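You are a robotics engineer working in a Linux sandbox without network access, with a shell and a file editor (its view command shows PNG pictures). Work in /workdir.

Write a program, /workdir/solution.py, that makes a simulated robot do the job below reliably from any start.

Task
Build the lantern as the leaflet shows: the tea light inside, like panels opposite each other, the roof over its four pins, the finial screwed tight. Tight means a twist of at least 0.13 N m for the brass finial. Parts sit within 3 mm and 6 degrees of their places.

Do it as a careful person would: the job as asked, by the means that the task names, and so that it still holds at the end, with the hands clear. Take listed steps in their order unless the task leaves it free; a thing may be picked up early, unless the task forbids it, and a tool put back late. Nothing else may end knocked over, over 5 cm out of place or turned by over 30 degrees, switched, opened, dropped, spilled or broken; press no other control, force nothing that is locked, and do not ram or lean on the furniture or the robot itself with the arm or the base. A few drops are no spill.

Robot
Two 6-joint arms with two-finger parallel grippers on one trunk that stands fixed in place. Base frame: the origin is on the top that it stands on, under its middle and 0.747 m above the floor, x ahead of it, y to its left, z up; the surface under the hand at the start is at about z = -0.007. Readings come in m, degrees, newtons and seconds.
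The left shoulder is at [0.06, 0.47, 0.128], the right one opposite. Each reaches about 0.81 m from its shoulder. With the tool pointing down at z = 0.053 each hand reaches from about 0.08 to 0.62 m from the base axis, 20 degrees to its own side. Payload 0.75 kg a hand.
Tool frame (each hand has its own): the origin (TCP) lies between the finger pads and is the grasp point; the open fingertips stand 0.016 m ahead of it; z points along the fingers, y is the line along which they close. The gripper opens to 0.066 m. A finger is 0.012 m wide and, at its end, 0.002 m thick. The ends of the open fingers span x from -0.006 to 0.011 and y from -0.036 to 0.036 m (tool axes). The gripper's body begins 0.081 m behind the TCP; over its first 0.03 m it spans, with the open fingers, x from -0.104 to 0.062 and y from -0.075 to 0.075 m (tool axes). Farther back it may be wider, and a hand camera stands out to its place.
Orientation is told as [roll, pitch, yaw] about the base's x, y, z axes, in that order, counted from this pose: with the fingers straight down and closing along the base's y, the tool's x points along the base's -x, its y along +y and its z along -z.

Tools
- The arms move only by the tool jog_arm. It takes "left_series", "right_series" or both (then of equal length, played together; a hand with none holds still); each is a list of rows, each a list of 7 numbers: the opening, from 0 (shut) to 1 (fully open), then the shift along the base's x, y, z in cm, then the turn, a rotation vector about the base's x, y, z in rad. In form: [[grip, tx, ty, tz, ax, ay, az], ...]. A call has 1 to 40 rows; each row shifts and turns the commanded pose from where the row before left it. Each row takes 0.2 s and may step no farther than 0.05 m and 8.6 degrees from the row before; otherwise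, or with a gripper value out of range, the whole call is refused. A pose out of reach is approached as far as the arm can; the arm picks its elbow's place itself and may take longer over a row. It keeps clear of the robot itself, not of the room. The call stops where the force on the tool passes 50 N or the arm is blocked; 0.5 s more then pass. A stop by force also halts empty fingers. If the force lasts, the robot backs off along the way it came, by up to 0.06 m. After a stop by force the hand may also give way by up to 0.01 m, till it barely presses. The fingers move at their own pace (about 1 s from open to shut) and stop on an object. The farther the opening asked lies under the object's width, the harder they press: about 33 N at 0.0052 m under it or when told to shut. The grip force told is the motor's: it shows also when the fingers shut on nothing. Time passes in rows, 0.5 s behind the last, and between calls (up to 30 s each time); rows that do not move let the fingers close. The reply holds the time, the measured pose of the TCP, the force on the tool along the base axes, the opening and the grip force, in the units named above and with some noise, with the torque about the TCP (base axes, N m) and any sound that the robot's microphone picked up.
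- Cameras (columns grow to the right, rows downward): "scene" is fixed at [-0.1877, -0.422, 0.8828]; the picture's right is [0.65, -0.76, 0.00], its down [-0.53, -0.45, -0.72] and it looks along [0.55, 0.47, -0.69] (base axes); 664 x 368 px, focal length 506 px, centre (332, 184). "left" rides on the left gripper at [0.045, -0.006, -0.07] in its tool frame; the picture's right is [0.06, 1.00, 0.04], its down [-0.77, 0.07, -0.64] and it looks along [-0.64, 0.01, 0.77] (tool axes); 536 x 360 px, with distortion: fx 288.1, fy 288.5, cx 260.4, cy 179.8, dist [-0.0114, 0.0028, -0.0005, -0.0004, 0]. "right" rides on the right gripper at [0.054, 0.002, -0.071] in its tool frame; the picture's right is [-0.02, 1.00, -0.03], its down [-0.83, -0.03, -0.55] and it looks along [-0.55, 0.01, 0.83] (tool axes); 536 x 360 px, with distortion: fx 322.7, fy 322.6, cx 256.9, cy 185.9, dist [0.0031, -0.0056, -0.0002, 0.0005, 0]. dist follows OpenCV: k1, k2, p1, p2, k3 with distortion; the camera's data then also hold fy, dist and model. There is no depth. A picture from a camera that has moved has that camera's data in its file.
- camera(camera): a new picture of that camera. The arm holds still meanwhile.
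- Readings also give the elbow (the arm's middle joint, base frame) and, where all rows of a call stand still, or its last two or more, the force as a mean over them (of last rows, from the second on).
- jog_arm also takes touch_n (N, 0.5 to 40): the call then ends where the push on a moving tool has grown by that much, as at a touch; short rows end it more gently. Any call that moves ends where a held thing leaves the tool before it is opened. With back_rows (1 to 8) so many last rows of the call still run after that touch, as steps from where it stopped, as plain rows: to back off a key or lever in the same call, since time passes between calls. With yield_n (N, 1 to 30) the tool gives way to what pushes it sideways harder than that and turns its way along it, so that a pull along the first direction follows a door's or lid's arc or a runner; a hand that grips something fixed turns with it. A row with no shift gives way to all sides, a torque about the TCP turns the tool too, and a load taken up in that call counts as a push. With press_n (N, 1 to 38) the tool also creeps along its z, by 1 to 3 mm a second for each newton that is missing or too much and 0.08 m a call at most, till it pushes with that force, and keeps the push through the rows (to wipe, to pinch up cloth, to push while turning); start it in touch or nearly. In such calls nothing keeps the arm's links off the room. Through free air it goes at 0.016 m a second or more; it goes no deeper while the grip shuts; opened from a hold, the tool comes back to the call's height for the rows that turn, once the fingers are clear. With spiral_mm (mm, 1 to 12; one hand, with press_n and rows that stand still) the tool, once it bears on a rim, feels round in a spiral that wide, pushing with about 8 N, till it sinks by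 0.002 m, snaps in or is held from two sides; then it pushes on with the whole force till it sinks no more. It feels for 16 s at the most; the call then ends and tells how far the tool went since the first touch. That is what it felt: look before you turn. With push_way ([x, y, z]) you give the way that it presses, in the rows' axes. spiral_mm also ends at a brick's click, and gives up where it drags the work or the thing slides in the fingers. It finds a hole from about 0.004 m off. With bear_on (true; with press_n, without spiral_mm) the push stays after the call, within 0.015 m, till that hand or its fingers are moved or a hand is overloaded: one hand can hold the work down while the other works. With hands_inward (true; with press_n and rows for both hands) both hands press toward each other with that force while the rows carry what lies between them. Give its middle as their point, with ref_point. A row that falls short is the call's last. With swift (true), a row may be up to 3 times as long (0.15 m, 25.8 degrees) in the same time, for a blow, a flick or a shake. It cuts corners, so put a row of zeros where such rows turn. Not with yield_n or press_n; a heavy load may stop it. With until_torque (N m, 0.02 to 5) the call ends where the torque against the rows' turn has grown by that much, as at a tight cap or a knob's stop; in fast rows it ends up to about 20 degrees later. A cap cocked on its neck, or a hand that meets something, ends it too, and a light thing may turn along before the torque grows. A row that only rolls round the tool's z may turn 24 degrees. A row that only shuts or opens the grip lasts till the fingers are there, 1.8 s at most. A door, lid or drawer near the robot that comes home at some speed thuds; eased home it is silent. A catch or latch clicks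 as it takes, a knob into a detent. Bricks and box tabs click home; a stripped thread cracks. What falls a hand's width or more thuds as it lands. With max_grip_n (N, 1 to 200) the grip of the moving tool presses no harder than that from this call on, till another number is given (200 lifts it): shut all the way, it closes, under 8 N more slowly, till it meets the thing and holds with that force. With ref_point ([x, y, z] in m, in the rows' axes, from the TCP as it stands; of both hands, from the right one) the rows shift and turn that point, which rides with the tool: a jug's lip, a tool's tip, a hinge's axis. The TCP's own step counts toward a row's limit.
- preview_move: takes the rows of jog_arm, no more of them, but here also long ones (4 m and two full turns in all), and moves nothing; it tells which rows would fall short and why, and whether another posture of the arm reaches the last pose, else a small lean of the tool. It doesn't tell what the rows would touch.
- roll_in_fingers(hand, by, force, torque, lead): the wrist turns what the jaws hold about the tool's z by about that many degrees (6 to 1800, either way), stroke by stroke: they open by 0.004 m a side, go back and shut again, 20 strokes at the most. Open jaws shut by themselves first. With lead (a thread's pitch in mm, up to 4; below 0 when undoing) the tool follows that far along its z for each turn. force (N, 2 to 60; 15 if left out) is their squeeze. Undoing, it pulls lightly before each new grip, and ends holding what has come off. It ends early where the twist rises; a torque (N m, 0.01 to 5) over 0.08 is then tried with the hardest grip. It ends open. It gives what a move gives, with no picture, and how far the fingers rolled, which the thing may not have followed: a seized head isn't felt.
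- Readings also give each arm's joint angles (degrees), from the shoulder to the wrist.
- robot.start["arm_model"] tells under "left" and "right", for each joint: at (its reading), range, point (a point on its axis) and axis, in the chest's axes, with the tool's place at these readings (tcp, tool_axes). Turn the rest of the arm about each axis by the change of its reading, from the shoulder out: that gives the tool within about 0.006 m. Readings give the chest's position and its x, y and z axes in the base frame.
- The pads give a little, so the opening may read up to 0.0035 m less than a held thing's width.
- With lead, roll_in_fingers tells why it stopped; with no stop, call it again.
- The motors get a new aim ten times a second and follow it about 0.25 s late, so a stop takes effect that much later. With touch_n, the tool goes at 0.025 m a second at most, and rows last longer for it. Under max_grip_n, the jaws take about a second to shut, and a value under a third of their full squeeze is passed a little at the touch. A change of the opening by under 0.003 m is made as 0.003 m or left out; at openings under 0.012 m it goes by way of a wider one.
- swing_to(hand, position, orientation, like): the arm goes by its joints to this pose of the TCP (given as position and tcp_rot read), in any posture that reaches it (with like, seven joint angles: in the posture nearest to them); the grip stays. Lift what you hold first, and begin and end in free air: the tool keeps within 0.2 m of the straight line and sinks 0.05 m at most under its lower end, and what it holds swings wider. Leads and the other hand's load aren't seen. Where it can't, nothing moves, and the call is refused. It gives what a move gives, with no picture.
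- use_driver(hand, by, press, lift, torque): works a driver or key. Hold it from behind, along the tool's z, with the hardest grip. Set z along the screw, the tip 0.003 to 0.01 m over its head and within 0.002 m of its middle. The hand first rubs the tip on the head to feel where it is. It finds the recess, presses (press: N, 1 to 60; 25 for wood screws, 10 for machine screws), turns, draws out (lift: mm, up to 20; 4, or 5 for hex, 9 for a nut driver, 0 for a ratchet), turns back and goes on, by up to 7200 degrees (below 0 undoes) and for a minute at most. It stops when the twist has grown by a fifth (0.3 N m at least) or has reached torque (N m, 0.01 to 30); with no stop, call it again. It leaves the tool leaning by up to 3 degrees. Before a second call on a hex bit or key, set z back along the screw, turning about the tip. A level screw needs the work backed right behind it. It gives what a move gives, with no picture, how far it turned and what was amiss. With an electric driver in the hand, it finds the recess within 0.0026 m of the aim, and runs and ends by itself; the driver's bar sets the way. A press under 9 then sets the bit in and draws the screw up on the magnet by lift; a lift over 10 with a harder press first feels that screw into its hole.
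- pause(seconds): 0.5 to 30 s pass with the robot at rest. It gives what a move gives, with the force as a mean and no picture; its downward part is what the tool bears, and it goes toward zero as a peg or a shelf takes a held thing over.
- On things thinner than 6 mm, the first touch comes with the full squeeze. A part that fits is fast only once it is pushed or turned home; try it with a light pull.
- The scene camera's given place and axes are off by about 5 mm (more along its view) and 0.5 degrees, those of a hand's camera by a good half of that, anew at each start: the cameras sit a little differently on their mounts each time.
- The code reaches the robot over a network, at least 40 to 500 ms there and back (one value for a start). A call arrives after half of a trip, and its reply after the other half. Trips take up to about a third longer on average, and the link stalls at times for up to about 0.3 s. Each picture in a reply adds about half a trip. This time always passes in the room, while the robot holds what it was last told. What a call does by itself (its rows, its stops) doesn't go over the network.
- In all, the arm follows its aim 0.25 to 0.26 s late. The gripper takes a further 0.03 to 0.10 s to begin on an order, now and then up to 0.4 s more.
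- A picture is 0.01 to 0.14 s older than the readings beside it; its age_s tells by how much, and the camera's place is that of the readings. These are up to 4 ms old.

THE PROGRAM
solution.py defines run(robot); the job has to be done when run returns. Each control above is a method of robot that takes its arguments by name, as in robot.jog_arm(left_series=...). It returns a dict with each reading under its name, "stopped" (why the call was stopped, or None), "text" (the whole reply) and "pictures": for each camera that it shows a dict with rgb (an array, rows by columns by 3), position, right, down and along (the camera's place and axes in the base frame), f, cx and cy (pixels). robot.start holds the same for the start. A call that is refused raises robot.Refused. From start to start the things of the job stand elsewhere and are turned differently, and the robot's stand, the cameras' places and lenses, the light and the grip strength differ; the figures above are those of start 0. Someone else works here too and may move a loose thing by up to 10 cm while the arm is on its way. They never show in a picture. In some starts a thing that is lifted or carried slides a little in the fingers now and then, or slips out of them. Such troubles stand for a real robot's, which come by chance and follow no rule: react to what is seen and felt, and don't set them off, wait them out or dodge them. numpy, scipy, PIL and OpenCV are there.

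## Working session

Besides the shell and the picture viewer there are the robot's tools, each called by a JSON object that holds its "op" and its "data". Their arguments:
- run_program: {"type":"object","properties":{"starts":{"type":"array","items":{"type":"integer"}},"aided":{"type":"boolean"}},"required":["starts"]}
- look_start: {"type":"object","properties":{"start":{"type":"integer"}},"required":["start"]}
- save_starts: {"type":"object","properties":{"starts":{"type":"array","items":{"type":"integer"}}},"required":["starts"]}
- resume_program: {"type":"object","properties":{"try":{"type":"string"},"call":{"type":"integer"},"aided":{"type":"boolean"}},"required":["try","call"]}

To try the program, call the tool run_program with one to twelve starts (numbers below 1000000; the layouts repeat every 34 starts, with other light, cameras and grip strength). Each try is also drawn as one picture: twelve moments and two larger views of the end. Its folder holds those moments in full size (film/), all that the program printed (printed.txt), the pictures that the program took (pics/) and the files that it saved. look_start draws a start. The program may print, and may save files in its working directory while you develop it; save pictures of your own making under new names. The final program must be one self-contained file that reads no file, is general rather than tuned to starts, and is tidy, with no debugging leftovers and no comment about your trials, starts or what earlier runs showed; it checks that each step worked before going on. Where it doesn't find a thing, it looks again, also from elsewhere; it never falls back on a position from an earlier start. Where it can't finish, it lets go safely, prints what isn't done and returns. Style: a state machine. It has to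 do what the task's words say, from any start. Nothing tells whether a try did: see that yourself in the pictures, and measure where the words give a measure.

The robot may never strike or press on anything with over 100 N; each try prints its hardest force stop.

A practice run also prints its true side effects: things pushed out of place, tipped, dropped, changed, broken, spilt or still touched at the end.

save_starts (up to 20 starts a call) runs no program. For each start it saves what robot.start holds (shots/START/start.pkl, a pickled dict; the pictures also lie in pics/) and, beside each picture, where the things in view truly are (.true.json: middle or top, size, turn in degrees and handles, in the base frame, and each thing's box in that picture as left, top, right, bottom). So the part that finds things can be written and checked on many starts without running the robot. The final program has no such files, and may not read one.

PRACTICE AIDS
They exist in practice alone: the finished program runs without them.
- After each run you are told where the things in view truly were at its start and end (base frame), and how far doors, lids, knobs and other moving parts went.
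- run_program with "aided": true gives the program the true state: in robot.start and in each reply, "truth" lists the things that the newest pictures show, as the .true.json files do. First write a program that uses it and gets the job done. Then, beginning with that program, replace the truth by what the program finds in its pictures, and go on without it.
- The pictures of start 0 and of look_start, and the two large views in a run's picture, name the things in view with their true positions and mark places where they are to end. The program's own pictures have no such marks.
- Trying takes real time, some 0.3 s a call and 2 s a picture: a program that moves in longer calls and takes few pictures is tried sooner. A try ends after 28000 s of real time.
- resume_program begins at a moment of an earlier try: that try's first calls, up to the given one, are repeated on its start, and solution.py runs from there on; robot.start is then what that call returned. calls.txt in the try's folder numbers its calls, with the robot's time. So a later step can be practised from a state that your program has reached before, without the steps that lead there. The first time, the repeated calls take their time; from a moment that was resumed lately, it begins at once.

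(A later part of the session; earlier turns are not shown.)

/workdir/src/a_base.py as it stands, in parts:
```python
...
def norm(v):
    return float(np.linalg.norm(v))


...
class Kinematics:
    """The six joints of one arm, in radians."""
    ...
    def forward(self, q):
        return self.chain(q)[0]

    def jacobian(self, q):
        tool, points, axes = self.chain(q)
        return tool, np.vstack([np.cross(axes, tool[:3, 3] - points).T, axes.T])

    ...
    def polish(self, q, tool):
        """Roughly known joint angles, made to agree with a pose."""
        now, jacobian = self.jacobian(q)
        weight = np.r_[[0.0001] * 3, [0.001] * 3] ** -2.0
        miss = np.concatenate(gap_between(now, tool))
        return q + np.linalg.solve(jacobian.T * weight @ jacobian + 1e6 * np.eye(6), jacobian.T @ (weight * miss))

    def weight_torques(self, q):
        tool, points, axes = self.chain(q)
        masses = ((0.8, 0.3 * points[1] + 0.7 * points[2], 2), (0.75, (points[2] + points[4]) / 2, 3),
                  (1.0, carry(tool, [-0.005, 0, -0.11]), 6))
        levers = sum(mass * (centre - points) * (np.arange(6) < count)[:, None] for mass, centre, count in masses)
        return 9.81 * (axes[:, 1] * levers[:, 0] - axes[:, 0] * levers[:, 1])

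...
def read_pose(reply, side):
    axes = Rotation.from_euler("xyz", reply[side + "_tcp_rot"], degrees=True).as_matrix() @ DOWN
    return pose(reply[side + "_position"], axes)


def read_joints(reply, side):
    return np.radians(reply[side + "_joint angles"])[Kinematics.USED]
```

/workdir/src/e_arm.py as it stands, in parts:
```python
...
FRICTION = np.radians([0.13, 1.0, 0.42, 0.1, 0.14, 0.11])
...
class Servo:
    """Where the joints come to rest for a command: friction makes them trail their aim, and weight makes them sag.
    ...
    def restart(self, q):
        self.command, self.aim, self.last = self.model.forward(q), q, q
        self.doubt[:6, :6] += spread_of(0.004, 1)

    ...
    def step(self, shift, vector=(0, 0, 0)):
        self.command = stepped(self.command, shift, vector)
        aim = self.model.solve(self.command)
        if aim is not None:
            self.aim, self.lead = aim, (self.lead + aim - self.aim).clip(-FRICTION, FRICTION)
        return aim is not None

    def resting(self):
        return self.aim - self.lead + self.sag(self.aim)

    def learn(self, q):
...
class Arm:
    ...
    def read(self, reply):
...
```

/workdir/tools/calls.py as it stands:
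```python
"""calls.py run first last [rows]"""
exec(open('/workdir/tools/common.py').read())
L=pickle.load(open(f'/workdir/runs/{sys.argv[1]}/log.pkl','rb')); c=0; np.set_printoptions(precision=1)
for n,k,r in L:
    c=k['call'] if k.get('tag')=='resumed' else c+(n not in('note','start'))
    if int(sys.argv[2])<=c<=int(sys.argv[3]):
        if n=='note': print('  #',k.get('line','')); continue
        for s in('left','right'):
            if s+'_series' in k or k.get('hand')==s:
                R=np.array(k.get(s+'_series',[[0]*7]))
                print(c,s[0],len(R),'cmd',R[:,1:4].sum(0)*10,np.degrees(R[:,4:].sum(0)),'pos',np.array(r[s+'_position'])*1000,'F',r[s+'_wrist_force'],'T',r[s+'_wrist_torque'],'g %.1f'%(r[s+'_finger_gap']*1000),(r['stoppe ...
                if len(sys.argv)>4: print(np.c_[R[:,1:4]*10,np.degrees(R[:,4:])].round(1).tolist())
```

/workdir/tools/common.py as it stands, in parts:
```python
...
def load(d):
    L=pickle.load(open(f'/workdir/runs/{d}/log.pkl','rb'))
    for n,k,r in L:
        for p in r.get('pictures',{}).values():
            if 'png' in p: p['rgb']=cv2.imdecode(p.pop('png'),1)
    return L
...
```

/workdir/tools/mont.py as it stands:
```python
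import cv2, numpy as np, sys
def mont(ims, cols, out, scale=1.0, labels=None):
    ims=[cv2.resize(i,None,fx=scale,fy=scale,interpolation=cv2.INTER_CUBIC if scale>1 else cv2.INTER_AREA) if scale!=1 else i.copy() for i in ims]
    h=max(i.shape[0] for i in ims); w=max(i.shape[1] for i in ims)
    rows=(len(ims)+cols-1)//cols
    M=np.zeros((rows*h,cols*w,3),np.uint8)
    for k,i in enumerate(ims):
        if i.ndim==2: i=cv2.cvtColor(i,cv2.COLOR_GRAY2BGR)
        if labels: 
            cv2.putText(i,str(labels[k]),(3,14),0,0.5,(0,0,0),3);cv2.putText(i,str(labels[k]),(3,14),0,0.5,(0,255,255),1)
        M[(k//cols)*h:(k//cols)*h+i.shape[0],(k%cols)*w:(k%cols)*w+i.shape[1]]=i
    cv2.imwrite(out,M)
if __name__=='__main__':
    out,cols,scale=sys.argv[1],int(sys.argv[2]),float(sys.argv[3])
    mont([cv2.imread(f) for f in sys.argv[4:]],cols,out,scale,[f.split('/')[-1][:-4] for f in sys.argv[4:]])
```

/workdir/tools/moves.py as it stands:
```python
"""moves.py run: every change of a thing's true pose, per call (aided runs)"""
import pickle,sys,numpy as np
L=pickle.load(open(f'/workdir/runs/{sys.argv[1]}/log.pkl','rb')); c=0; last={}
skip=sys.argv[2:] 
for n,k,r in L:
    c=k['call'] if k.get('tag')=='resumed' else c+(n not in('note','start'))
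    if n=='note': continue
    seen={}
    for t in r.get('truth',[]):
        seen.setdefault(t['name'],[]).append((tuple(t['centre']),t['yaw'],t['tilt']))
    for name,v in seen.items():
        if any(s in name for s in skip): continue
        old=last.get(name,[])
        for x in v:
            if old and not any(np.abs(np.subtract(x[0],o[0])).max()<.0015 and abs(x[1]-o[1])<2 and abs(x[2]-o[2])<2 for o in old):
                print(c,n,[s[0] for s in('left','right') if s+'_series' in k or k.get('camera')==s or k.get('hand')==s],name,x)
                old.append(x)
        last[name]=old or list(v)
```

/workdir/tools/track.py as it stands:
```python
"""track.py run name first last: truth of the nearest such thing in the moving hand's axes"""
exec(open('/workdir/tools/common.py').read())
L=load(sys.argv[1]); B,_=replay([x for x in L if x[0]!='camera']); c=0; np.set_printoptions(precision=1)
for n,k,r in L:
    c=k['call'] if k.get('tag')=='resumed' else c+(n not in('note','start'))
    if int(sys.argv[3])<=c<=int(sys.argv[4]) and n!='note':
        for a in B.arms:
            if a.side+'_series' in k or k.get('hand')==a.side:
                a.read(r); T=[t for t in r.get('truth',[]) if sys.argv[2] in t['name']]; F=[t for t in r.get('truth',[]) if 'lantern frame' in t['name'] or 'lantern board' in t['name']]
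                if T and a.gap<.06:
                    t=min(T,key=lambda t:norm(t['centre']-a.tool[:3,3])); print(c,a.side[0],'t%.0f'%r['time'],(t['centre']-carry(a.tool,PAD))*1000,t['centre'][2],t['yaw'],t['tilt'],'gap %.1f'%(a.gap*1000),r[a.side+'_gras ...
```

{"op": "run_program", "data": {"starts": [0,1,2,4,5,10], "aided": true}}

```text
start 0: the program ran to its end; ended at 914 s after 448 calls; force stops 0; side effects: none; picture: runs/030_start0/film.png
truly, at the start (base frame, m): battery tea light middle [0.287, -0.042, 0.02], turned -29.0 degrees; fir panel middle [0.333, 0.231, 0.05], turned 86.0 degrees; fir panel middle [0.461, 0.222, 0.05], turned 86.0 degrees; star panel middle [0.342, 0.363, 0.05], turned 86.0 degrees; star panel middle [0.454, 0.357, 0.05], turned 83.0 degrees; lantern roof middle [0.412, -0.237, 0.023], turned 171.0 degrees; brass finial middle [0.257, 0.086, 0.015], turned 39.0 degrees; beeswax candle middle [0.381, -0.416, 0.048], turned -148.0 degrees; beeswax candle middle [0.458, -0.515, 0.048], turned -61.0 degrees; beeswax candle middle [0.479, -0.398, 0.048], turned -134.0 degrees; brass candle cup middle [0.353, -0.481, 0.019], turned -64.0 degrees; beeswax candle middle [0.463, -0.591, 0.048], turned -70.0 degrees; advent ring middle [0.32, -0.738, 0.017], turned -94.0 degrees; advent board middle [0.32, -0.739, 0.006], turned -94.0 degrees; advent leaflet middle [0.583, -0.756, 0.125], turned -94.0 degrees; lantern frame middle [0.375, 0.055, 0.064], turned -94.0 degrees
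truly, at the end (base frame, m): fir panel middle [0.329, 0.057, 0.066], turned 86.0 degrees; star panel middle [0.373, 0.007, 0.066], turned 176.0 degrees; star panel middle [0.38, 0.101, 0.066], turned 176.0 degrees; lantern roof middle [0.376, 0.054, 0.137], turned -4.0 degrees; brass finial middle [0.359, -0.141, 0.014], turned 36.0 degrees; beeswax candle middle [0.381, -0.416, 0.048], turned -148.0 degrees; brass candle cup middle [0.286, -0.491, 0.019], turned -63.0 degrees; brass candle cup middle [0.353, -0.481, 0.019], turned -64.0 degrees; brass candle cup middle [0.32, -0.572, 0.019], turned -85.0 degrees; beeswax candle middle [0.479, -0.398, 0.048], turned -134.0 degrees; beeswax candle middle [0.458, -0.515, 0.048], turned -61.0 degrees; beeswax candle middle [0.463, -0.591, 0.048], turned -70.0 degrees; advent ring middle [0.32, -0.738, 0.017], turned -94.0 degrees; advent board middle [0.32, -0.739, 0.006], turned -94.0 degrees
carry: no free way for the right arm
carry: no free way for the right arm
carry: no free way for the right arm
carry: no free way for the right arm
carry: no free way for the right arm
carry: no free way for the right arm
carry: no free way for the right arm
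carry: no free way for the right arm
carry: no free way for the right arm
Not done: the finial is not in its place; the finial is not tight.

start 1: the program ran to its end; ended at 1486 s after 730 calls; force stops 0; side effects: none; picture: runs/030_start1/film.png
truly, at the start (base frame, m): battery tea light middle [0.276, -0.294, 0.022], turned 76.0 degrees; fir panel middle [0.468, 0.31, 0.052], turned -93.0 degrees; fir panel middle [0.441, 0.177, 0.052], turned 83.0 degrees; star panel middle [0.343, 0.317, 0.052], turned 87.0 degrees; star panel middle [0.336, 0.188, 0.052], turned 87.0 degrees; lantern roof middle [0.426, -0.22, 0.025], turned 13.0 degrees; brass finial middle [0.269, 0.069, 0.017], turned 11.0 degrees; lantern frame middle [0.379, 0.017, 0.065], turned -93.0 degrees; lantern board middle [0.379, 0.017, 0.006], turned -93.0 degrees; lantern leaflet middle [0.649, 0.038, 0.128], turned -96.0 degrees; brass candle cup middle [0.256, -0.441, 0.022], turned -60.0 degrees
truly, at the end (base frame, m): battery tea light middle [0.382, 0.014, 0.037], turned 102.0 degrees; fir panel middle [0.336, 0.017, 0.067], turned 86.0 degrees; fir panel middle [0.428, 0.01, 0.067], turned 86.0 degrees; star panel middle [0.384, 0.059, 0.067], turned -4.0 degrees; star panel middle [0.379, -0.032, 0.067], turned -4.0 degrees; lantern roof middle [0.381, 0.013, 0.136], turned -4.0 degrees; brass finial middle [0.381, 0.013, 0.165], turned -42.0 degrees; brass candle cup middle [0.256, -0.441, 0.022], turned -60.0 degrees; beeswax candle middle [0.381, -0.483, 0.05], turned -124.0 degrees; brass candle cup middle [0.321, -0.453, 0.022], turned -74.0 degrees; brass candle cup middle [0.269, -0.508, 0.022], turned -97.0 degrees; beeswax candle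 middle [0.435, -0.497, 0.05], turned -104.0 degrees; beeswax candle middle [0.39, -0.584, 0.05], turned -141.0 degrees; beeswax candle middle [0.432, -0.551, 0.05], turned -107.0 degrees; brass candle cup middle [0.327, -0.594, 0.022], turned -95.0 degrees; advent ring middle [0.337, -0.778, 0.02], turned -93.0 degrees
screw: the fingers missed the finial
screw: the fingers missed the finial
The lantern is built.

start 2: the program ran to its end; ended at 1633 s after 767 calls; force stops 0; side effects: none; picture: runs/030_start2/film.png
truly, at the start (base frame, m): battery tea light middle [0.327, -0.169, 0.022], turned 174.0 degrees; fir panel middle [0.404, 0.375, 0.052], turned 85.0 degrees; fir panel middle [0.374, 0.239, 0.052], turned 97.0 degrees; star panel middle [0.258, 0.373, 0.052], turned 92.0 degrees; star panel middle [0.286, 0.236, 0.052], turned 87.0 degrees; lantern roof middle [0.462, -0.25, 0.025], turned -8.0 degrees; brass finial middle [0.155, -0.055, 0.008], turned -179.0 degrees; lantern frame middle [0.32, 0.071, 0.065], turned -88.0 degrees; lantern board middle [0.32, 0.071, 0.005], turned -88.0 degrees; lantern leaflet middle [0.596, 0.105, 0.127], turned -88.0 degrees; beeswax candle middle [0.09, -0.21, 0.004], turned 97.0 degrees; brass candle cup middle [0.271, -0.456, 0.02], turned -169.0 degrees; brass candle cup middle [0.233, -0.452, 0.019], turned -79.0 degrees; beeswax candle middle [0.353, -0.475, 0.012], turned 123.0 degrees
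truly, at the end (base frame, m): fir panel middle [0.274, 0.069, 0.068], turned 91.0 degrees; fir panel middle [0.368, 0.071, 0.068], turned 91.0 degrees; star panel middle [0.321, 0.117, 0.068], turned -179.0 degrees; star panel middle [0.322, 0.023, 0.068], turned 1.0 degrees; lantern roof middle [0.322, 0.07, 0.138], turned 91.0 degrees; brass finial middle [0.155, -0.055, 0.008], turned -179.0 degrees; brass candle cup middle [0.271, -0.456, 0.02], turned -169.0 degrees; brass candle cup middle [0.233, -0.452, 0.019], turned -79.0 degrees; beeswax candle middle [0.353, -0.475, 0.012], turned 123.0 degrees; brass candle cup middle [0.238, -0.537, 0.019], turned -89.0 degrees; beeswax candle middle [0.333, -0.513, 0.012], turned -87.0 degrees; brass candle cup middle [0.334, -0.544, 0.02], turned -48.0 degrees; beeswax candle middle [0.36, -0.564, 0.012], turned -79.0 degrees; beeswax candle middle [0.09, -0.21, 0.004], turned 97.0 degrees; advent ring middle [0.33, -0.732, 0.018], turned -86.0 degrees; advent board middle [0.344, -0.73, 0.007], turned -89.0 degrees
inspect: no grasp takes the finial to its place
inspect: no grasp takes the finial to its place
inspect: no grasp takes the finial to its place
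inspect: no grasp takes the finial to its place
inspect: no grasp takes the finial to its place
inspect: no grasp takes the finial to its place
inspect: no grasp takes the finial to its place
inspect: no grasp takes the finial to its place
inspect: no grasp takes the finial to its place
Not done: the finial is not in its place; the finial is not tight.

start 4: the program ran to its end; ended at 2022 s after 1293 calls; force stops 0; side effects: none; picture: runs/030_start4/film.png
truly, at the start (base frame, m): battery tea light middle [0.298, -0.133, 0.026], turned -148.0 degrees; fir panel middle [0.306, 0.166, 0.055], turned 88.0 degrees; fir panel middle [0.428, 0.162, 0.055], turned 88.0 degrees; star panel middle [0.431, 0.289, 0.055], turned -92.0 degrees; lantern roof middle [0.401, -0.235, 0.029], turned 36.0 degrees; brass finial middle [0.164, -0.127, 0.013], turned -128.0 degrees; lantern frame middle [0.353, 0.0, 0.068], turned -92.0 degrees; lantern board middle [0.353, 0.0, 0.01], turned -92.0 degrees; lantern leaflet middle [0.616, -0.014, 0.133], turned -92.0 degrees
truly, at the end (base frame, m): battery tea light middle [0.365, 0.006, 0.041], turned -113.0 degrees; fir panel middle [0.41, 0.003, 0.07], turned 86.0 degrees; star panel middle [0.361, -0.038, 0.07], turned -4.0 degrees; star panel middle [0.368, 0.052, 0.07], turned 176.0 degrees; lantern roof middle [0.356, 0.0, 0.147], turned -87.0 degrees; brass finial middle [0.356, 0.0, 0.175], turned 14.0 degrees; brass candle cup middle [0.222, -0.499, 0.024], turned -40.0 degrees; brass candle cup middle [0.314, -0.504, 0.024], turned -53.0 degrees; beeswax candle middle [0.374, -0.528, 0.052], turned -81.0 degrees; beeswax candle middle [0.44, -0.503, 0.052], turned -120.0 degrees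; beeswax candle middle [0.4, -0.58, 0.052], turned -93.0 degrees; brass candle cup middle [0.211, -0.592, 0.024], turned -64.0 degrees; brass candle cup middle [0.341, -0.586, 0.024], turned -45.0 degrees; beeswax candle middle [0.399, -0.632, 0.052], turned -92.0 degrees
enter: the finial finds no way in
enter: the finial finds no way in
enter: the finial finds no way in
enter: the finial finds no way in
screw: the fingers missed the finial
screw: the fingers missed the finial
enter: the finial finds no way in
enter: the finial finds no way in
enter: the finial finds no way in
Not done: the finial is not in its place; the finial is not tight.

start 5: the program ran to its end; ended at 1113 s after 548 calls; force stops 0; side effects: none; picture: runs/030_start5/film.png
truly, at the start (base frame, m): battery tea light middle [0.274, -0.194, 0.021], turned 117.0 degrees; fir panel middle [0.397, 0.284, 0.051], turned 95.0 degrees; fir panel middle [0.409, 0.153, 0.051], turned 95.0 degrees; star panel middle [0.251, 0.259, 0.051], turned 89.0 degrees; star panel middle [0.283, 0.141, 0.051], turned 95.0 degrees; lantern roof middle [0.441, -0.304, 0.024], turned -37.0 degrees; brass finial middle [0.218, 0.077, 0.016], turned 159.0 degrees; lantern frame middle [0.352, -0.024, 0.064], turned -85.0 degrees; lantern board middle [0.352, -0.024, 0.004], turned -85.0 degrees; lantern leaflet middle [0.621, 0.015, 0.127], turned -84.0 degrees; beeswax candle middle [0.446, -0.45, 0.048], turned -67.0 degrees; beeswax candle middle [0.45, -0.511, 0.048], turned -41.0 degrees
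truly, at the end (base frame, m): fir panel middle [0.307, -0.027, 0.067], turned 95.0 degrees; star panel middle [0.35, 0.023, 0.067], turned 5.0 degrees; star panel middle [0.357, -0.07, 0.067], turned 5.0 degrees; lantern roof middle [0.353, -0.023, 0.137], turned -176.0 degrees; brass finial middle [0.353, -0.023, 0.167], turned -162.0 degrees; beeswax candle middle [0.446, -0.45, 0.048], turned -67.0 degrees; brass candle cup middle [0.351, -0.549, 0.019], turned -52.0 degrees; brass candle cup middle [0.275, -0.578, 0.019], turned -63.0 degrees; beeswax candle middle [0.45, -0.511, 0.048], turned -41.0 degrees; beeswax candle middle [0.459, -0.57, 0.048], turned -122.0 degrees; brass candle cup middle [0.296, -0.65, 0.019], turned -44.0 degrees; brass candle cup middle [0.369, -0.638, 0.019], turned -115.0 degrees; beeswax candle middle [0.475, -0.682, 0.048], turned -79.0 degrees
screw: the fingers missed the finial
The lantern is built.

start 10: the program ran to its end; ended at 1803 s after 847 calls; force stops 0; side effects: lantern roof was dropped, not set down; picture: runs/030_start10/film.png
truly, at the start (base frame, m): battery tea light middle [0.276, -0.167, 0.023], turned -163.0 degrees; fir panel middle [0.316, 0.394, 0.052], turned 78.0 degrees; fir panel middle [0.282, 0.278, 0.052], turned -85.0 degrees; star panel middle [0.395, 0.42, 0.052], turned 94.0 degrees; star panel middle [0.404, 0.284, 0.052], turned -87.0 degrees; lantern roof middle [0.424, -0.197, 0.026], turned -76.0 degrees; brass finial middle [0.212, 0.114, 0.018], turned -142.0 degrees; beeswax candle middle [0.427, -0.458, 0.05], turned -101.0 degrees; beeswax candle middle [0.427, -0.51, 0.05], turned -100.0 degrees; beeswax candle middle [0.427, -0.405, 0.051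], turned -94.0 degrees; beeswax candle middle [0.427, -0.353, 0.051], turned -84.0 degrees; advent ring middle [0.353, -0.686, 0.02], turned -91.0 degrees; advent board middle [0.348, -0.688, 0.011], turned -90.0 degrees; advent leaflet middle [0.612, -0.676, 0.13], turned -90.0 degrees; lantern frame middle [0.348, 0.119, 0.064], turned -90.0 degrees; lantern board middle [0.348, 0.119, 0.007], turned -90.0 degrees
truly, at the end (base frame, m): fir panel middle [0.305, 0.118, 0.066], turned 90.0 degrees; fir panel middle [0.394, 0.117, 0.066], turned -90.0 degrees; star panel middle [0.35, 0.162, 0.066], turned 180.0 degrees; star panel middle [0.35, 0.073, 0.066], turned 0.0 degrees; lantern roof middle [0.251, 0.417, 0.031], turned -115.0 degrees; brass finial middle [0.247, 0.417, 0.059], turned 103.0 degrees; brass candle cup middle [0.277, -0.406, 0.022], turned -91.0 degrees; brass candle cup middle [0.337, -0.408, 0.022], turned -88.0 degrees; brass candle cup middle [0.294, -0.489, 0.022], turned -96.0 degrees; brass candle cup middle [0.344, -0.494, 0.021], turned -91.0 degrees; beeswax candle middle [0.428, -0.405, 0.051], turned -101.0 degrees; beeswax candle middle [0.429, -0.458, 0.051], turned -101.0 degrees; beeswax candle middle [0.429, -0.353, 0.051], turned -82.0 degrees; beeswax candle middle [0.43, -0.511, 0.051], turned -105.0 degrees; advent board middle [0.348, -0.688, 0.011], turned -90.0 degrees; advent ring middle [0.397, -0.682, 0.02], turned -94.0 degrees
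pick: the tea light is not where it was
inspect: the finial is not where it was
screw: the finial turns without end
check: the finial is not at its place
check: the finial is not at its place
check: the finial is not at its place
check: the finial is not at its place
check: the finial is not at its place
check: the finial is not at its place
check: the finial is not at its place
Not done: the finial is not in its place; the finial is not tight.
```

```bash
cd /workdir; for s in 5 1; do echo == $s; sed -n '/state straddle/,$p' runs/030_start$s/debug.txt | grep -v '^state\|^anchor' | sed 's/^finial \(....\) [0-9]* \[[^ ]* [^ ]* \([^ ]*\).*/h \1 \2/' | cut -c1-120 | head -$((s==5?48:42)); done
```

```text
== 5
strokes right 0 128
h 0.63 8.1
grip [-0.4 0.4 1.9] 25.50 0.00 [353.0 -25.0 172.0] 167/0 [353.0 -25.0 137.0] -175/0
turned [0.5 -1.3 1.6] 0.04 False [353.0 -26.0 172.0] -90/0 [353.0 -26.0 137.0] -175/0
h 0.65 7.5
grip [0.3 -0.7 -0.2] 25.90 0.03 [353.0 -26.0 172.0] -89/0 [353.0 -26.0 137.0] -175/0
turned [0.3 0.8 -1.1] -0.02 False [353.0 -25.0 171.0] 15/0 [353.0 -25.0 137.0] -175/0
h 0.64 6.8
grip [0.5 -0.3 1.8] 25.50 -0.00 [353.0 -25.0 171.0] 15/0 [353.0 -25.0 137.0] -175/0
turned [-0.6 0.4 1.3] -0.03 False [352.0 -25.0 171.0] 119/0 [352.0 -25.0 137.0] -175/0
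h 0.66 6.1
grip [-0.6 -0.2 0.7] 25.50 -0.01 [352.0 -25.0 171.0] 119/0 [353.0 -25.0 137.0] -175/0
turned [-0.2 0.2 -0.5] 0.07 False [352.0 -24.0 170.0] -137/0 [352.0 -24.0 137.0] -175/0
h 0.61 5.5
grip [0.5 -0.6 -0.7] 25.20 0.01 [352.0 -25.0 170.0] -137/0 [352.0 -24.0 137.0] -175/0
turned [0.4 0.4 -1.2] -0.04 True [352.0 -23.0 169.0] 45/0 [352.0 -23.0 137.0] -175/0
h 0.61 5.0
grip [0.6 1.2 -4.9] 29.00 -0.00 [352.0 -24.0 169.0] 45/0 [352.0 -24.0 137.0] -175/0
TROUBLE screw the fingers missed the finial
check 0.83 238 [-0.2 -0.2 4.6 -15.1 14.3 6.9]
strokes right 0 128
h 0.62 5.0
grip [1.1 0.6 -0.5] 25.20 -0.01 [353.0 -23.0 169.0] 45/0 [353.0 -23.0 137.0] -175/0
turned [0.6 0.3 -0.7] 0.06 False [353.0 -24.0 169.0] 150/0 [353.0 -24.0 137.0] -175/0
h 0.62 4.3
grip [0.3 -0.9 0.5] 25.20 0.02 [353.0 -25.0 169.0] 149/0 [353.0 -25.0 137.0] -175/0
turned [0.6 -0.0 0.3] 0.04 False [353.0 -24.0 168.0] -107/0 [353.0 -24.0 137.0] -175/0
h 0.58 3.5
grip [0.8 0.7 -1.6] 25.20 -0.00 [353.0 -23.0 168.0] -107/0 [353.0 -23.0 137.0] -175/0
turned [0.5 0.6 -2.2] -0.01 False [354.0 -24.0 167.0] -2/0 [354.0 -24.0 137.0] -175/0
h 0.61 2.9
grip [0.6 0.9 1.8] 25.50 0.01 [354.0 -23.0 167.0] -2/0 [354.0 -23.0 137.0] -175/0
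turned [0.9 0.8 1.7] -0.11 True [355.0 -23.0 167.0] -150/0 [355.0 -23.0 137.0] -175/0
h 0.57 2.8
grip [-0.5 0.3 -0.8] 25.50 -0.02 [354.0 -23.0 167.0] -150/0 [354.0 -23.0 137.0] -174/0
twist [16.0] [354.0 -23.0 167.0] -152/0 [354.0 -23.0 137.0] -175/0
twist [12.9] [354.0 -23.0 167.0] -155/0 [354.0 -23.0 137.0] -175/0
twist [7.8] [354.0 -23.0 167.0] -158/0 [354.0 -23.0 137.0] -175/0
twist [15.0] [354.0 -24.0 167.0] -161/0 [354.0 -24.0 137.0] -175/0
twist [43.2 44.2 46.2 46.1] [353.0 -24.0 167.0] -162/0 [353.0 -24.0 137.0] -176/0
check 0.77 235 [0.1 -0.1 1.7 2.6 -7.5 11.3]
== 1
strokes left 12 56
h 0.69 7.7
grip [-0.8 0.4 -0.9] 25.20 -0.01 [380.0 16.0 171.0] -163/0 [380.0 16.0 136.0] -3/0
turned [0.2 0.4 -1.1] 0.01 False [380.0 15.0 171.0] 85/0 [380.0 15.0 136.0] -3/0
h 0.69 7.3
grip [-0.4 0.2 -3.0] 25.20 0.02 [380.0 15.0 173.0] 85/0 [380.0 15.0 138.0] -3/0
turned [0.7 -0.3 -3.6] 0.02 False [381.0 14.0 172.0] -27/0 [381.0 14.0 138.0] -3/0
h 0.72 7.0
grip [-0.3 0.7 -3.9] 24.80 -0.05 [381.0 15.0 170.0] -27/0 [381.0 15.0 136.0] -3/0
turned [0.1 0.4 -3.9] 0.00 False [381.0 14.0 170.0] -139/0 [381.0 14.0 136.0] -3/0
h 0.72 6.7
grip [0.7 0.2 -3.7] 24.40 -0.05 [381.0 14.0 170.0] -140/0 [381.0 14.0 136.0] -3/0
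turned [0.5 -0.0 -3.8] 0.02 False [381.0 14.0 170.0] 108/0 [381.0 14.0 136.0] -3/0
h 0.65 6.1
grip [0.2 -0.0 -2.7] 24.40 0.02 [381.0 13.0 170.0] 108/0 [381.0 13.0 136.0] -3/0
turned [0.0 1.4 -2.9] -0.06 True [381.0 15.0 170.0] 88/0 [381.0 15.0 136.0] -3/0
h 0.68 6.4
grip [-0.4 -0.1 -6.2] 34.00 -0.04 [381.0 14.0 170.0] 89/0 [381.0 14.0 136.0] -2/0
TROUBLE screw the fingers missed the finial
check 0.85 240 [-0.4 0.2 6.2 8.4 27.8 33.2]
strokes left 12 56
h 0.69 6.5
grip [0.2 0.0 -3.7] 25.20 -0.05 [381.0 15.0 170.0] 89/0 [381.0 15.0 136.0] -2/0
turned [0.1 -0.5 -2.7] -0.00 False [380.0 14.0 171.0] -22/0 [380.0 14.0 137.0] -2/0
h 0.69 6.1
grip [-0.7 0.2 -2.1] 25.20 0.03 [380.0 14.0 170.0] -23/0 [380.0 14.0 137.0] -3/0
turned [0.1 -0.2 -3.0] 0.06 False [381.0 14.0 169.0] -135/0 [381.0 14.0 136.0] -3/0
h 0.72 5.8
grip [1.3 -0.8 1.8] 24.80 0.01 [381.0 13.0 169.0] -135/0 [381.0 13.0 136.0] -3/0
turned [-0.0 -0.3 1.2] 0.05 False [381.0 14.0 169.0] 113/0 [381.0 14.0 136.0] -3/0
h 0.71 5.6
grip [-0.1 1.0 -3.7] 24.40 -0.00 [381.0 14.0 169.0] 113/0 [381.0 14.0 136.0] -3/0
turned [0.9 0.0 -2.9] 0.08 False [381.0 13.0 170.0] 0/1 [381.0 13.0 137.0] -3/1
h 0.80 5.3
grip [0.4 1.0 -3.7] 24.40 -0.00 [381.0 15.0 168.0] 0/0 [381.0 15.0 136.0] -3/0
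turned [0.3 -0.0 -3.7] 0.08 False [381.0 14.0 168.0] -111/0 [381.0 14.0 136.0] -3/0
h 0.73 4.9
grip [-0.3 0.3 -0.1] 24.80 -0.01 [381.0 14.0 168.0] -111/0 [381.0 14.0 136.0] -3/0
turned [0.2 0.4 -0.5] 0.09 False [381.0 14.0 168.0] 139/0 [381.0 14.0 136.0] -3/0
h 0.63 4.5
grip [-0.5 0.3 0.5] 24.80 0.04 [381.0 14.0 169.0] 139/0 [381.0 14.0 137.0] -3/0
turned [0.3 -0.2 -0.8] 0.12 False [382.0 13.0 168.0] 28/0 [382.0 13.0 136.0] -3/0
```

```bash
cd /workdir && cat > tools/servo.py <<'EOF'
"""servo.py runs...: replay the rows through Servo and tell its prediction errors for short moves"""
exec(open('/workdir/tools/common.py').read())
np.set_printoptions(precision=2)
def series(run,side):
    L=pickle.load(open(f'/workdir/runs/{run}/log.pkl','rb')); M=Kinematics(L[0][2],side); out=[]; st=''
    q0=M.polish(read_joints(L[0][2],side),read_pose(L[0][2],side))
    for n,k,r in L[1:]:
        if 'snap' in k: st=k['snap']['state']
        if side+'_series' in k:
            out.append((np.array(k[side+'_series']),M.polish(read_joints(r,side),read_pose(r,side)),r['stopped'],st,r[side+'_finger_gap'],np.r_[r[side+'_wrist_force'],r[side+'_wrist_torque']]))
    return M,q0,out
def score(M,q0,out):
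    S=Servo(M,q0); E=[]; last=q0
    for R,q,stop,st,gap,W in out:
        before=S.lead.copy()
        for row in R:
            if np.abs(row[1:]).max()>0: S.step(row[1:4]/100,row[4:])
        if stop: S.restart(q); last=q; continue
        if np.abs(R[:,1:]).max()==0: continue
        free=not(st in('sink',) or (st in('screw','tighten') and gap<.03))
        a,b=M.forward(q),M.forward(S.resting())
        if free: E.append((norm(a[:3,3]-M.forward(last)[:3,3]),np.sign(before[1])!=np.sign(S.lead[1]),np.sign(S.lead[1]),*(a[:3,3]-b[:3,3])*1000,*np.degrees(q-S.resting())*np.sign(S.lead)*(before*S.lead<0),M.weight_torques(q)[1]))
        if free: S.learn(q)
        last=q
    return np.array(E),S
if __name__=='__main__':
  for run in sys.argv[1:]:
    for side in('left','right'):
        E,S=score(*series(run,side)); E=E[15:]; s=E[E[:,0]<.02]; rev=s[:,1]>0
        rms=lambda x:np.sqrt((x**2).mean(0))
        print(run,side[0],len(s),'same',rms(s[~rev,3:6]),'rev',rms(s[rev,3:6]),'over',s[:,6:12].sum(0)/(s[:,6:12]!=0).sum(0),np.degrees(getattr(S,'friction',0)))
EOF
python3 tools/servo.py 030_start{0,1,2,4,5,10}
```

```text
030_start0 l 33 same [0.36 0.4  0.71] rev [0.46 0.34 2.59] over [-0.03 -0.11 -0.03 -0.04 -0.01 -0.02] 0.0
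030_start0 r 14 same [0.45 0.3  0.97] rev [nan nan nan] over [-0.03   nan -0.09  0.04 -0.13  0.03] 0.0
030_start1 l 111 same [0.68 0.43 1.7 ] rev [0.56 0.5  2.23] over [-0.03 -0.02 -0.02  0.02 -0.14 -0.01] 0.0
030_start1 r 22 same [0.42 0.37 0.71] rev [nan nan nan] over [-0.03   nan -0.07 -0.01 -0.21 -0.12] 0.0
030_start2 l 42 same [0.39 0.57 1.  ] rev [1.14 0.59 2.38] over [ 0.02 -0.11 -0.31 -0.06 -0.13 -0.14] 0.0
030_start2 r 25 same [0.75 0.89 0.87] rev [1.04 0.73 1.96] over [-0.03 -0.06 -0.01  0.04 -0.03 -0.14] 0.0
030_start4 l 248 same [0.66 0.67 2.82] rev [0.82 1.08 5.6 ] over [ 0.02 -0.06 -0.26  0.04 -0.16 -0.11] 0.0
030_start4 r 218 same [0.68 0.63 4.08] rev [0.89 0.84 8.03] over [-0.03 -0.36 -0.2   0.01 -0.1  -0.36] 0.0
030_start5 l 38 same [0.76 0.62 1.09] rev [0.36 0.46 2.38] over [ 0.03 -0.09  0.1   0.01 -0.09 -0.04] 0.0
030_start5 r 54 same [0.55 0.58 1.18] rev [0.54 0.99 2.22] over [-0.02 -0.42 -0.22  0.02 -0.11 -0.08] 0.0
030_start10 l 140 same [0.74 0.79 2.21] rev [0.83 0.81 3.37] over [ 0.06  0.01 -0.05  0.03 -0.02 -0.05] 0.0
030_start10 r 9 same [0.56 0.74 1.31] rev [nan nan nan] over [ 0.     nan -0.04 -0.02 -0.24 -0.1 ] 0.0/workdir/tools/servo.py:30: RuntimeWarning: Mean of empty slice.
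  rms=lambda x:np.sqrt((x**2).mean(0))
numpy/_core/_methods.py:136: RuntimeWarning: invalid value encountered in divide
  ret = um.true_divide(
/workdir/tools/servo.py:31: RuntimeWarning: invalid value encountered in divide
  print(run,side[0],len(s),'same',rms(s[~rev,3:6]),'rev',rms(s[rev,3:6]),'over',s[:,6:12].sum(0)/(s[:,6:12]!=0).sum(0),np.degrees(getattr(S,'friction',0)))
```

```bash
cd /workdir && cat > /tmp/t.py <<'EOF'
__name__='x'
exec(open('/workdir/tools/servo.py').read())
ser=[]
for run,side in (('030_start1','left'),('030_start5','right'),('030_start4','right'),('030_start2','left'),('030_start10','left')):
    M,q0,out=series(run,side); S=Servo(M,q0); D=[]
    for R,q,stop,st,gap,W in out:
        for row in R:
            if np.abs(row[1:]).max()>0: S.step(row[1:4]/100,row[4:])
        if stop: S.restart(q)
        tau=M.jacobian(q)[1].T@W
        D.append((S.aim-q,tau,M.weight_torques(q),S.lead/FRICTION,q,np.full(6,bool(stop))))
    D=np.array(D); d=np.diff(D,axis=0); m=(np.abs(d[:,4]).max(1)<.06)&(D[1:,5,0]==0)
    k=[np.linalg.lstsq(d[m,0,j:j+1],d[m,1,j],rcond=None)[0][0] for j in range(6)]
    print(run,side,'kp',np.array(k),'res deg',np.degrees([np.median(np.abs(d[m,0,j]-d[m,1,j]/k[j]))*1.48 for j in range(6)]))
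    print('   fric+',np.array([np.median(D[D[:,3,j]>.99,1,j]) for j in range(6)]),np.array([D[D[:,3,j]>.99,1,j].std() for j in range(6)]),'-',np.array([np.median(D[D[:,3,j]<-.99,1,j]) for j in range(6)]))
    pickle.dump(D,open(f'/tmp/{run}{side}.pkl','wb'))
EOF
python3 /tmp/t.py; sed -n 58,69p tools/common.py; sed -n 159,166p src/a_base.py
```

```text
030_start1 left kp [-120.78  115.41 -218.64    7.36  188.04   -6.29] res deg [0.29 0.57 0.42 1.52 0.35 0.36]
   fric+ [-0.28 -0.35 -2.13  0.03  2.28 -0.01] [0.74 1.51 1.34 0.2  1.57 0.04] - [ 0.24 -0.2   2.52 -0.09 -1.06  0.02]
030_start5 right kp [ -69.73   -7.93 -164.72  -26.29   83.17   -8.46] res deg [0.33 5.6  0.53 0.39 0.49 0.23]
   fric+ [-0.11 -1.03 -2.28  0.05  0.93 -0.  ] [0.51 1.41 1.42 0.2  1.45 0.1 ] - [ 0.16 -0.37  2.75 -0.18 -1.25  0.01]
030_start4 right kp [-149.86 -124.99 -222.69  -39.74  -21.49   -9.07] res deg [0.18 0.36 0.23 0.44 1.31 0.34]
   fric+ [-0.26 -1.76 -2.03  0.58  1.56 -0.  ] [0.94 8.15 4.14 2.25 2.5  0.09] - [ 0.24 -0.13  1.96 -0.08 -0.09  0.02]
030_start2 left kp [ -52.02   22.12 -216.78    4.44  160.36   -3.42] res deg [0.45 1.22 0.22 2.74 0.18 0.54]
   fric+ [-0.15 -0.45 -1.94  0.07  0.12 -0.01] [0.42 0.98 0.94 0.24 1.16 0.03] - [ 0.17 -0.14  2.34 -0.05 -0.54  0.01]
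030_start10 left kp [ -45.47  -75.22 -213.27    8.45   95.34   -2.13] res deg [0.5  0.55 0.27 1.45 0.39 0.93]
   fric+ [-0.17 -0.93 -1.72  0.05  0.08 -0.01] [0.43 1.36 1.27 0.25 1.25 0.03] - [ 0.04 -0.09  2.46 -0.07 -0.54  0.01]
def plot(series,out,h=150,w=1800):
    ims=[]
    for name,ys in series:
        ys=np.atleast_2d(ys); im=np.full((h,w,3),255,np.uint8); lo,hi=np.nanmin(ys),np.nanmax(ys)
        for y,c in zip(ys,[(0,0,220),(0,150,0),(220,0,0),(0,0,0),(200,0,200),(0,160,200)]):
            p=np.c_[np.linspace(5,w-5,len(y)),(hi-y)/(hi-lo+1e-12)*(h-10)+5].astype(np.int32)
            cv2.polylines(im,[p],False,c,1,cv2.LINE_AA)
            for u in p: cv2.circle(im,tuple(u.tolist()),1,c,-1)
        cv2.putText(im,f'{name} {lo:.2f}..{hi:.2f}',(3,12),0,.45,(0,0,0)); im[-1]=0; ims.append(im)
    cv2.imwrite(out,np.vstack(ims))
class FakeRobot:
    def __init__(s,L): s.start=L[0][2]

    def weight_torques(self, q):
        tool, points, axes = self.chain(q)
        masses = ((0.8, 0.3 * points[1] + 0.7 * points[2], 2), (0.75, (points[2] + points[4]) / 2, 3),
                  (1.0, carry(tool, [-0.005, 0, -0.11]), 6))
        levers = sum(mass * (centre - points) * (np.arange(6) < count)[:, None] for mass, centre, count in masses)
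        return 9.81 * (axes[:, 1] * levers[:, 0] - axes[:, 0] * levers[:, 1])
```

```bash
cd /workdir; sed -n '/state straddle/,$p' runs/030_start10/debug.txt | grep -v '^anchor\|^state wind\|^state screw' | sed 's/^finial \(....\) [0-9]* \[[^ ]* [^ ]* \([^ ]*\).*/h \1 \2/' | cut -c1-120 > /tmp/a; head -17 /tmp/a; echo ...; grep -m1 -B5 -A6 TROUBLE /tmp/a; grep -B3 'TROUBLE pick\|TROUBLE inspect' runs/030_start10/debug.txt; python3 tools/moves.py 030_start10 | grep -i 'tea\|finial' | cut -c1-150 | head -5
```

```text
state straddle finial call 605 t 1277
strokes left 0 128
h 0.69 8.8
grip [0.7 1.1 0.9] 24.40 0.01 [350.0 118.0 168.0] 64/0 [350.0 118.0 133.0] 90/0
turned [-1.4 -0.2 0.1] 0.05 False [349.0 118.0 167.0] 168/0 [349.0 118.0 133.0] 90/0
h 0.72 8.3
grip [0.3 1.5 -2.1] 24.40 -0.00 [349.0 117.0 167.0] 168/0 [349.0 117.0 133.0] 90/0
turned [0.7 0.0 -2.0] -0.04 True [348.0 118.0 167.0] 86/0 [348.0 118.0 133.0] 90/0
h 0.71 8.2
grip [0.4 0.1 -1.0] 24.10 0.02 [349.0 118.0 167.0] 86/0 [349.0 118.0 133.0] 90/0
turned [0.3 -0.3 -1.3] -0.05 True [349.0 117.0 167.0] 84/0 [349.0 117.0 133.0] 90/0
h 0.71 8.1
grip [-0.3 -0.5 0.1] 24.10 0.00 [349.0 117.0 167.0] 84/0 [349.0 117.0 133.0] 90/0
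turned [0.6 -0.4 -0.8] 0.05 False [349.0 117.0 167.0] -172/0 [349.0 117.0 133.0] 90/0
h 0.70 7.4
grip [0.7 0.1 0.8] 23.80 0.03 [350.0 117.0 167.0] -172/0 [349.0 117.0 133.0] 90/0
turned [-0.6 0.3 -0.2] 0.02 False [349.0 117.0 166.0] -68/0 [349.0 117.0 133.0] 89/0
...
twist [4.0] [348.0 117.0 162.0] 52/0 [348.0 117.0 133.0] 90/0
twist [3.0] [348.0 117.0 162.0] 49/0 [348.0 117.0 133.0] 90/0
h 0.66 2.4
grip [0.3 1.1 -0.5] 24.10 0.05 [348.0 118.0 162.0] 49/0 [348.0 118.0 133.0] 90/0
turned [-2.9 -1.3 -1.5] 0.38 False [354.0 117.0 163.0] -53/2 [353.0 117.0 135.0] 89/2
TROUBLE screw the finial turns without end
state regroup finial call 779 t 1663
state check finial call 783 t 1668
check 0.39 201 [0.0 -0.9 -2.2 -5.4 -8.2 3.8]
TROUBLE check the finial is not at its place
state regroup finial call 788 t 1686
state check finial call 792 t 1692
inspect 0.64 325 [0.1 0.6 -1.1 -5.6 6.4 -20.0]
state pick tea light call 104 t 193
last look 0.00 102 [0.0 0.0 0.0 0.0 0.0 0.0]
TROUBLE pick the tea light is not where it was
--
state choose roof call 492 t 1047
state inspect finial call 492 t 1047
inspect 0.43 424 [-1.6 -2.5 1.4 -90.7 169.9 11.6]
TROUBLE inspect the finial is not where it was
103 jog_arm ['r'] battery tea light ((0.283, -0.083, 0.023), -167.0, 0)
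103 jog_arm ['r'] brass finial ((0.214, 0.112, 0.018), -52.0, 90)
166 jog_arm ['l'] battery tea light ((0.282, -0.083, 0.053), -166.0, 0)
167 jog_arm ['l'] battery tea light ((0.345, 0.119, 0.06), 175.0, 0)
175 jog_arm ['l'] battery tea light ((0.349, 0.119, 0.051), 175.0, 2)
```

```bash
cd /workdir && grep -m1 -B75 TROUBLE /tmp/a | grep -v '^twist' | cut -c1-100 | tail -28; python3 tools/calls.py 030_start10 777 785 | grep -v '#' | cut -c1-220; python3 tools/track.py 030_start10 'lantern roof' 775 785 | cut -c1-100
```

```text
h 0.71 5.5
grip [0.5 0.5 -0.9] 24.40 0.00 [350.0 117.0 165.0] 131/0 [350.0 117.0 133.0] 90/0
turned [0.6 0.3 -0.8] -0.04 True [350.0 117.0 164.0] 104/0 [350.0 117.0 133.0] 90/0
h 0.74 5.6
grip [-0.6 -0.3 -0.6] 24.40 -0.02 [349.0 117.0 164.0] 104/0 [349.0 117.0 133.0] 90/0
turned [0.4 0.1 -1.5] 0.04 False [349.0 117.0 164.0] -151/0 [349.0 117.0 133.0] 90/0
h 0.68 4.7
grip [0.1 -0.1 1.1] 24.40 -0.01 [349.0 117.0 164.0] -151/0 [349.0 117.0 133.0] 90/0
turned [0.2 -0.4 0.5] 0.08 False [349.0 116.0 163.0] -47/0 [349.0 116.0 133.0] 90/0
h 0.70 4.1
grip [-0.5 -0.3 -0.6] 24.40 -0.01 [349.0 117.0 163.0] -47/0 [349.0 117.0 133.0] 90/0
turned [-0.1 0.2 -1.5] 0.02 False [349.0 117.0 163.0] 57/0 [349.0 117.0 133.0] 90/0
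h 0.71 3.4
grip [-0.1 1.3 -2.9] 24.40 0.02 [349.0 117.0 163.0] 57/0 [349.0 117.0 133.0] 90/0
turned [-0.1 0.3 -3.3] 0.19 False [349.0 117.0 162.0] 162/0 [349.0 117.0 133.0] 90/0
state tighten finial call 713 t 1564
h 0.68 2.8
grip [0.1 -0.4 -1.6] 23.80 -0.03 [349.0 116.0 162.0] 162/0 [349.0 117.0 133.0] 90/0
h 0.64 2.6
grip [0.2 0.4 -1.8] 24.10 0.06 [348.0 117.0 162.0] 108/0 [348.0 117.0 133.0] 90/0
turned [0.2 0.6 -1.8] -0.04 True [348.0 117.0 162.0] 102/0 [348.0 117.0 133.0] 90/0
state tighten finial call 746 t 1609
h 0.71 2.5
grip [-0.4 0.9 -1.3] 24.10 0.00 [348.0 118.0 162.0] 102/0 [348.0 118.0 133.0] 90/0
h 0.66 2.4
grip [0.3 1.1 -0.5] 24.10 0.05 [348.0 118.0 162.0] 49/0 [348.0 118.0 133.0] 90/0
turned [-2.9 -1.3 -1.5] 0.38 False [354.0 117.0 163.0] -53/2 [353.0 117.0 135.0] 89/2
TROUBLE screw the finial turns without end
777 l 2 cmd [0. 0. 0.] [0. 0. 0.] pos [349.  123.7 163.9] F [5.1, -7.4, 0.5] T [-0.04, 0.08, 0.05] g 24.1 
778 l 37 cmd [-3.9 -3.1 -0.3] [  -4.3   -1.5 -256.1] pos [344.7 120.4 163. ] F [5.0, -6.0, 1.7] T [-0.11, 0.15, 0.38] g 23.8 
779 l 2 cmd [0. 0. 0.] [0. 0. 0.] pos [343.  119.  163.1] F [-4.5, 3.8, -4.2] T [-0.2, -0.1, 0.02] g 39.4 
780 l 1 cmd [0. 0. 0.] [0. 0. 0.] pos [343.  119.  163.1] F [-3.8, 4.0, -4.0] T [-0.18, -0.08, 0.02] g 39.4 
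781 r 1 cmd [0. 0. 0.] [0. 0. 0.] pos [ 270.3 -421.   270.8] F [0.0, -0.1, 0.3] T [-0.01, 0.03, 0.04] g 66.1 
782 l 2 cmd [0. 0. 0.] [0. 0. 0.] pos [343.  119.  163.1] F [-4.1, 3.1, -4.1] T [-0.22, -0.08, 0.0] g 39.4 
783 l 7 cmd [-4.1 -2.4 41.2] [-0.6  0.2  2.1] pos [341.  118.7 196.7] F [-0.9, 0.7, -7.0] T [-0.16, -0.12, 0.0] g 39.7 
784 l 24 cmd [-72.3 302.9  55.7] [-14.5  -2.3 159.5] pos [269.2 422.6 273. ] F [5.5, -0.5, 3.6] T [-0.02, 0.21, -0.02] g 39.7 
785 r 19 cmd [ 18.7 533.2 -71.9] [ 37.8 -34.6 -40.6] pos [291.2 108.9 190.6] F [-2.8, -14.9, -2.5] T [-0.11, 0.1, -0.13] g 66.1 
775 l t1647 [ -3.6   1.8 -18.9] 0.133 90.0 0 gap 40.0 0.2 [([0.348, 0.118, 0.064], 0)]
776 l t1648 [ -3.7   1.5 -18.1] 0.133 90.0 0 gap 40.0 0.2 [([0.348, 0.118, 0.064], 0)]
777 l t1650 [ -4.5   1.9 -18.2] 0.133 90.0 0 gap 24.1 13.5 [([0.348, 0.118, 0.064], 0)]
778 l t1661 [  1.1   1.1 -15.3] 0.135 89.0 2 gap 23.8 13.5 [([0.351, 0.117, 0.066], 2)]
779 l t1663 [  0.9   7.5 -15.4] 0.135 90.0 2 gap 39.4 0.0 [([0.35, 0.12, 0.067], 2)]
780 l t1664 [  0.9   7.5 -15.4] 0.135 90.0 2 gap 39.4 0.1 [([0.35, 0.12, 0.067], 2)]
782 l t1666 [  0.9   7.5 -15.4] 0.135 90.0 2 gap 39.4 0.0 [([0.35, 0.12, 0.067], 2)]
783 l t1668 [  0.9   7.9 -15.9] 0.168 90.0 1 gap 39.7 0.0 [([0.349, 0.118, 0.064], 0)]
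784 l t1674 [-10.2  -6.3 -17.6] 0.244 -109.0 12 gap 39.7 0.2 [([0.349, 0.118, 0.064], 0)]
```

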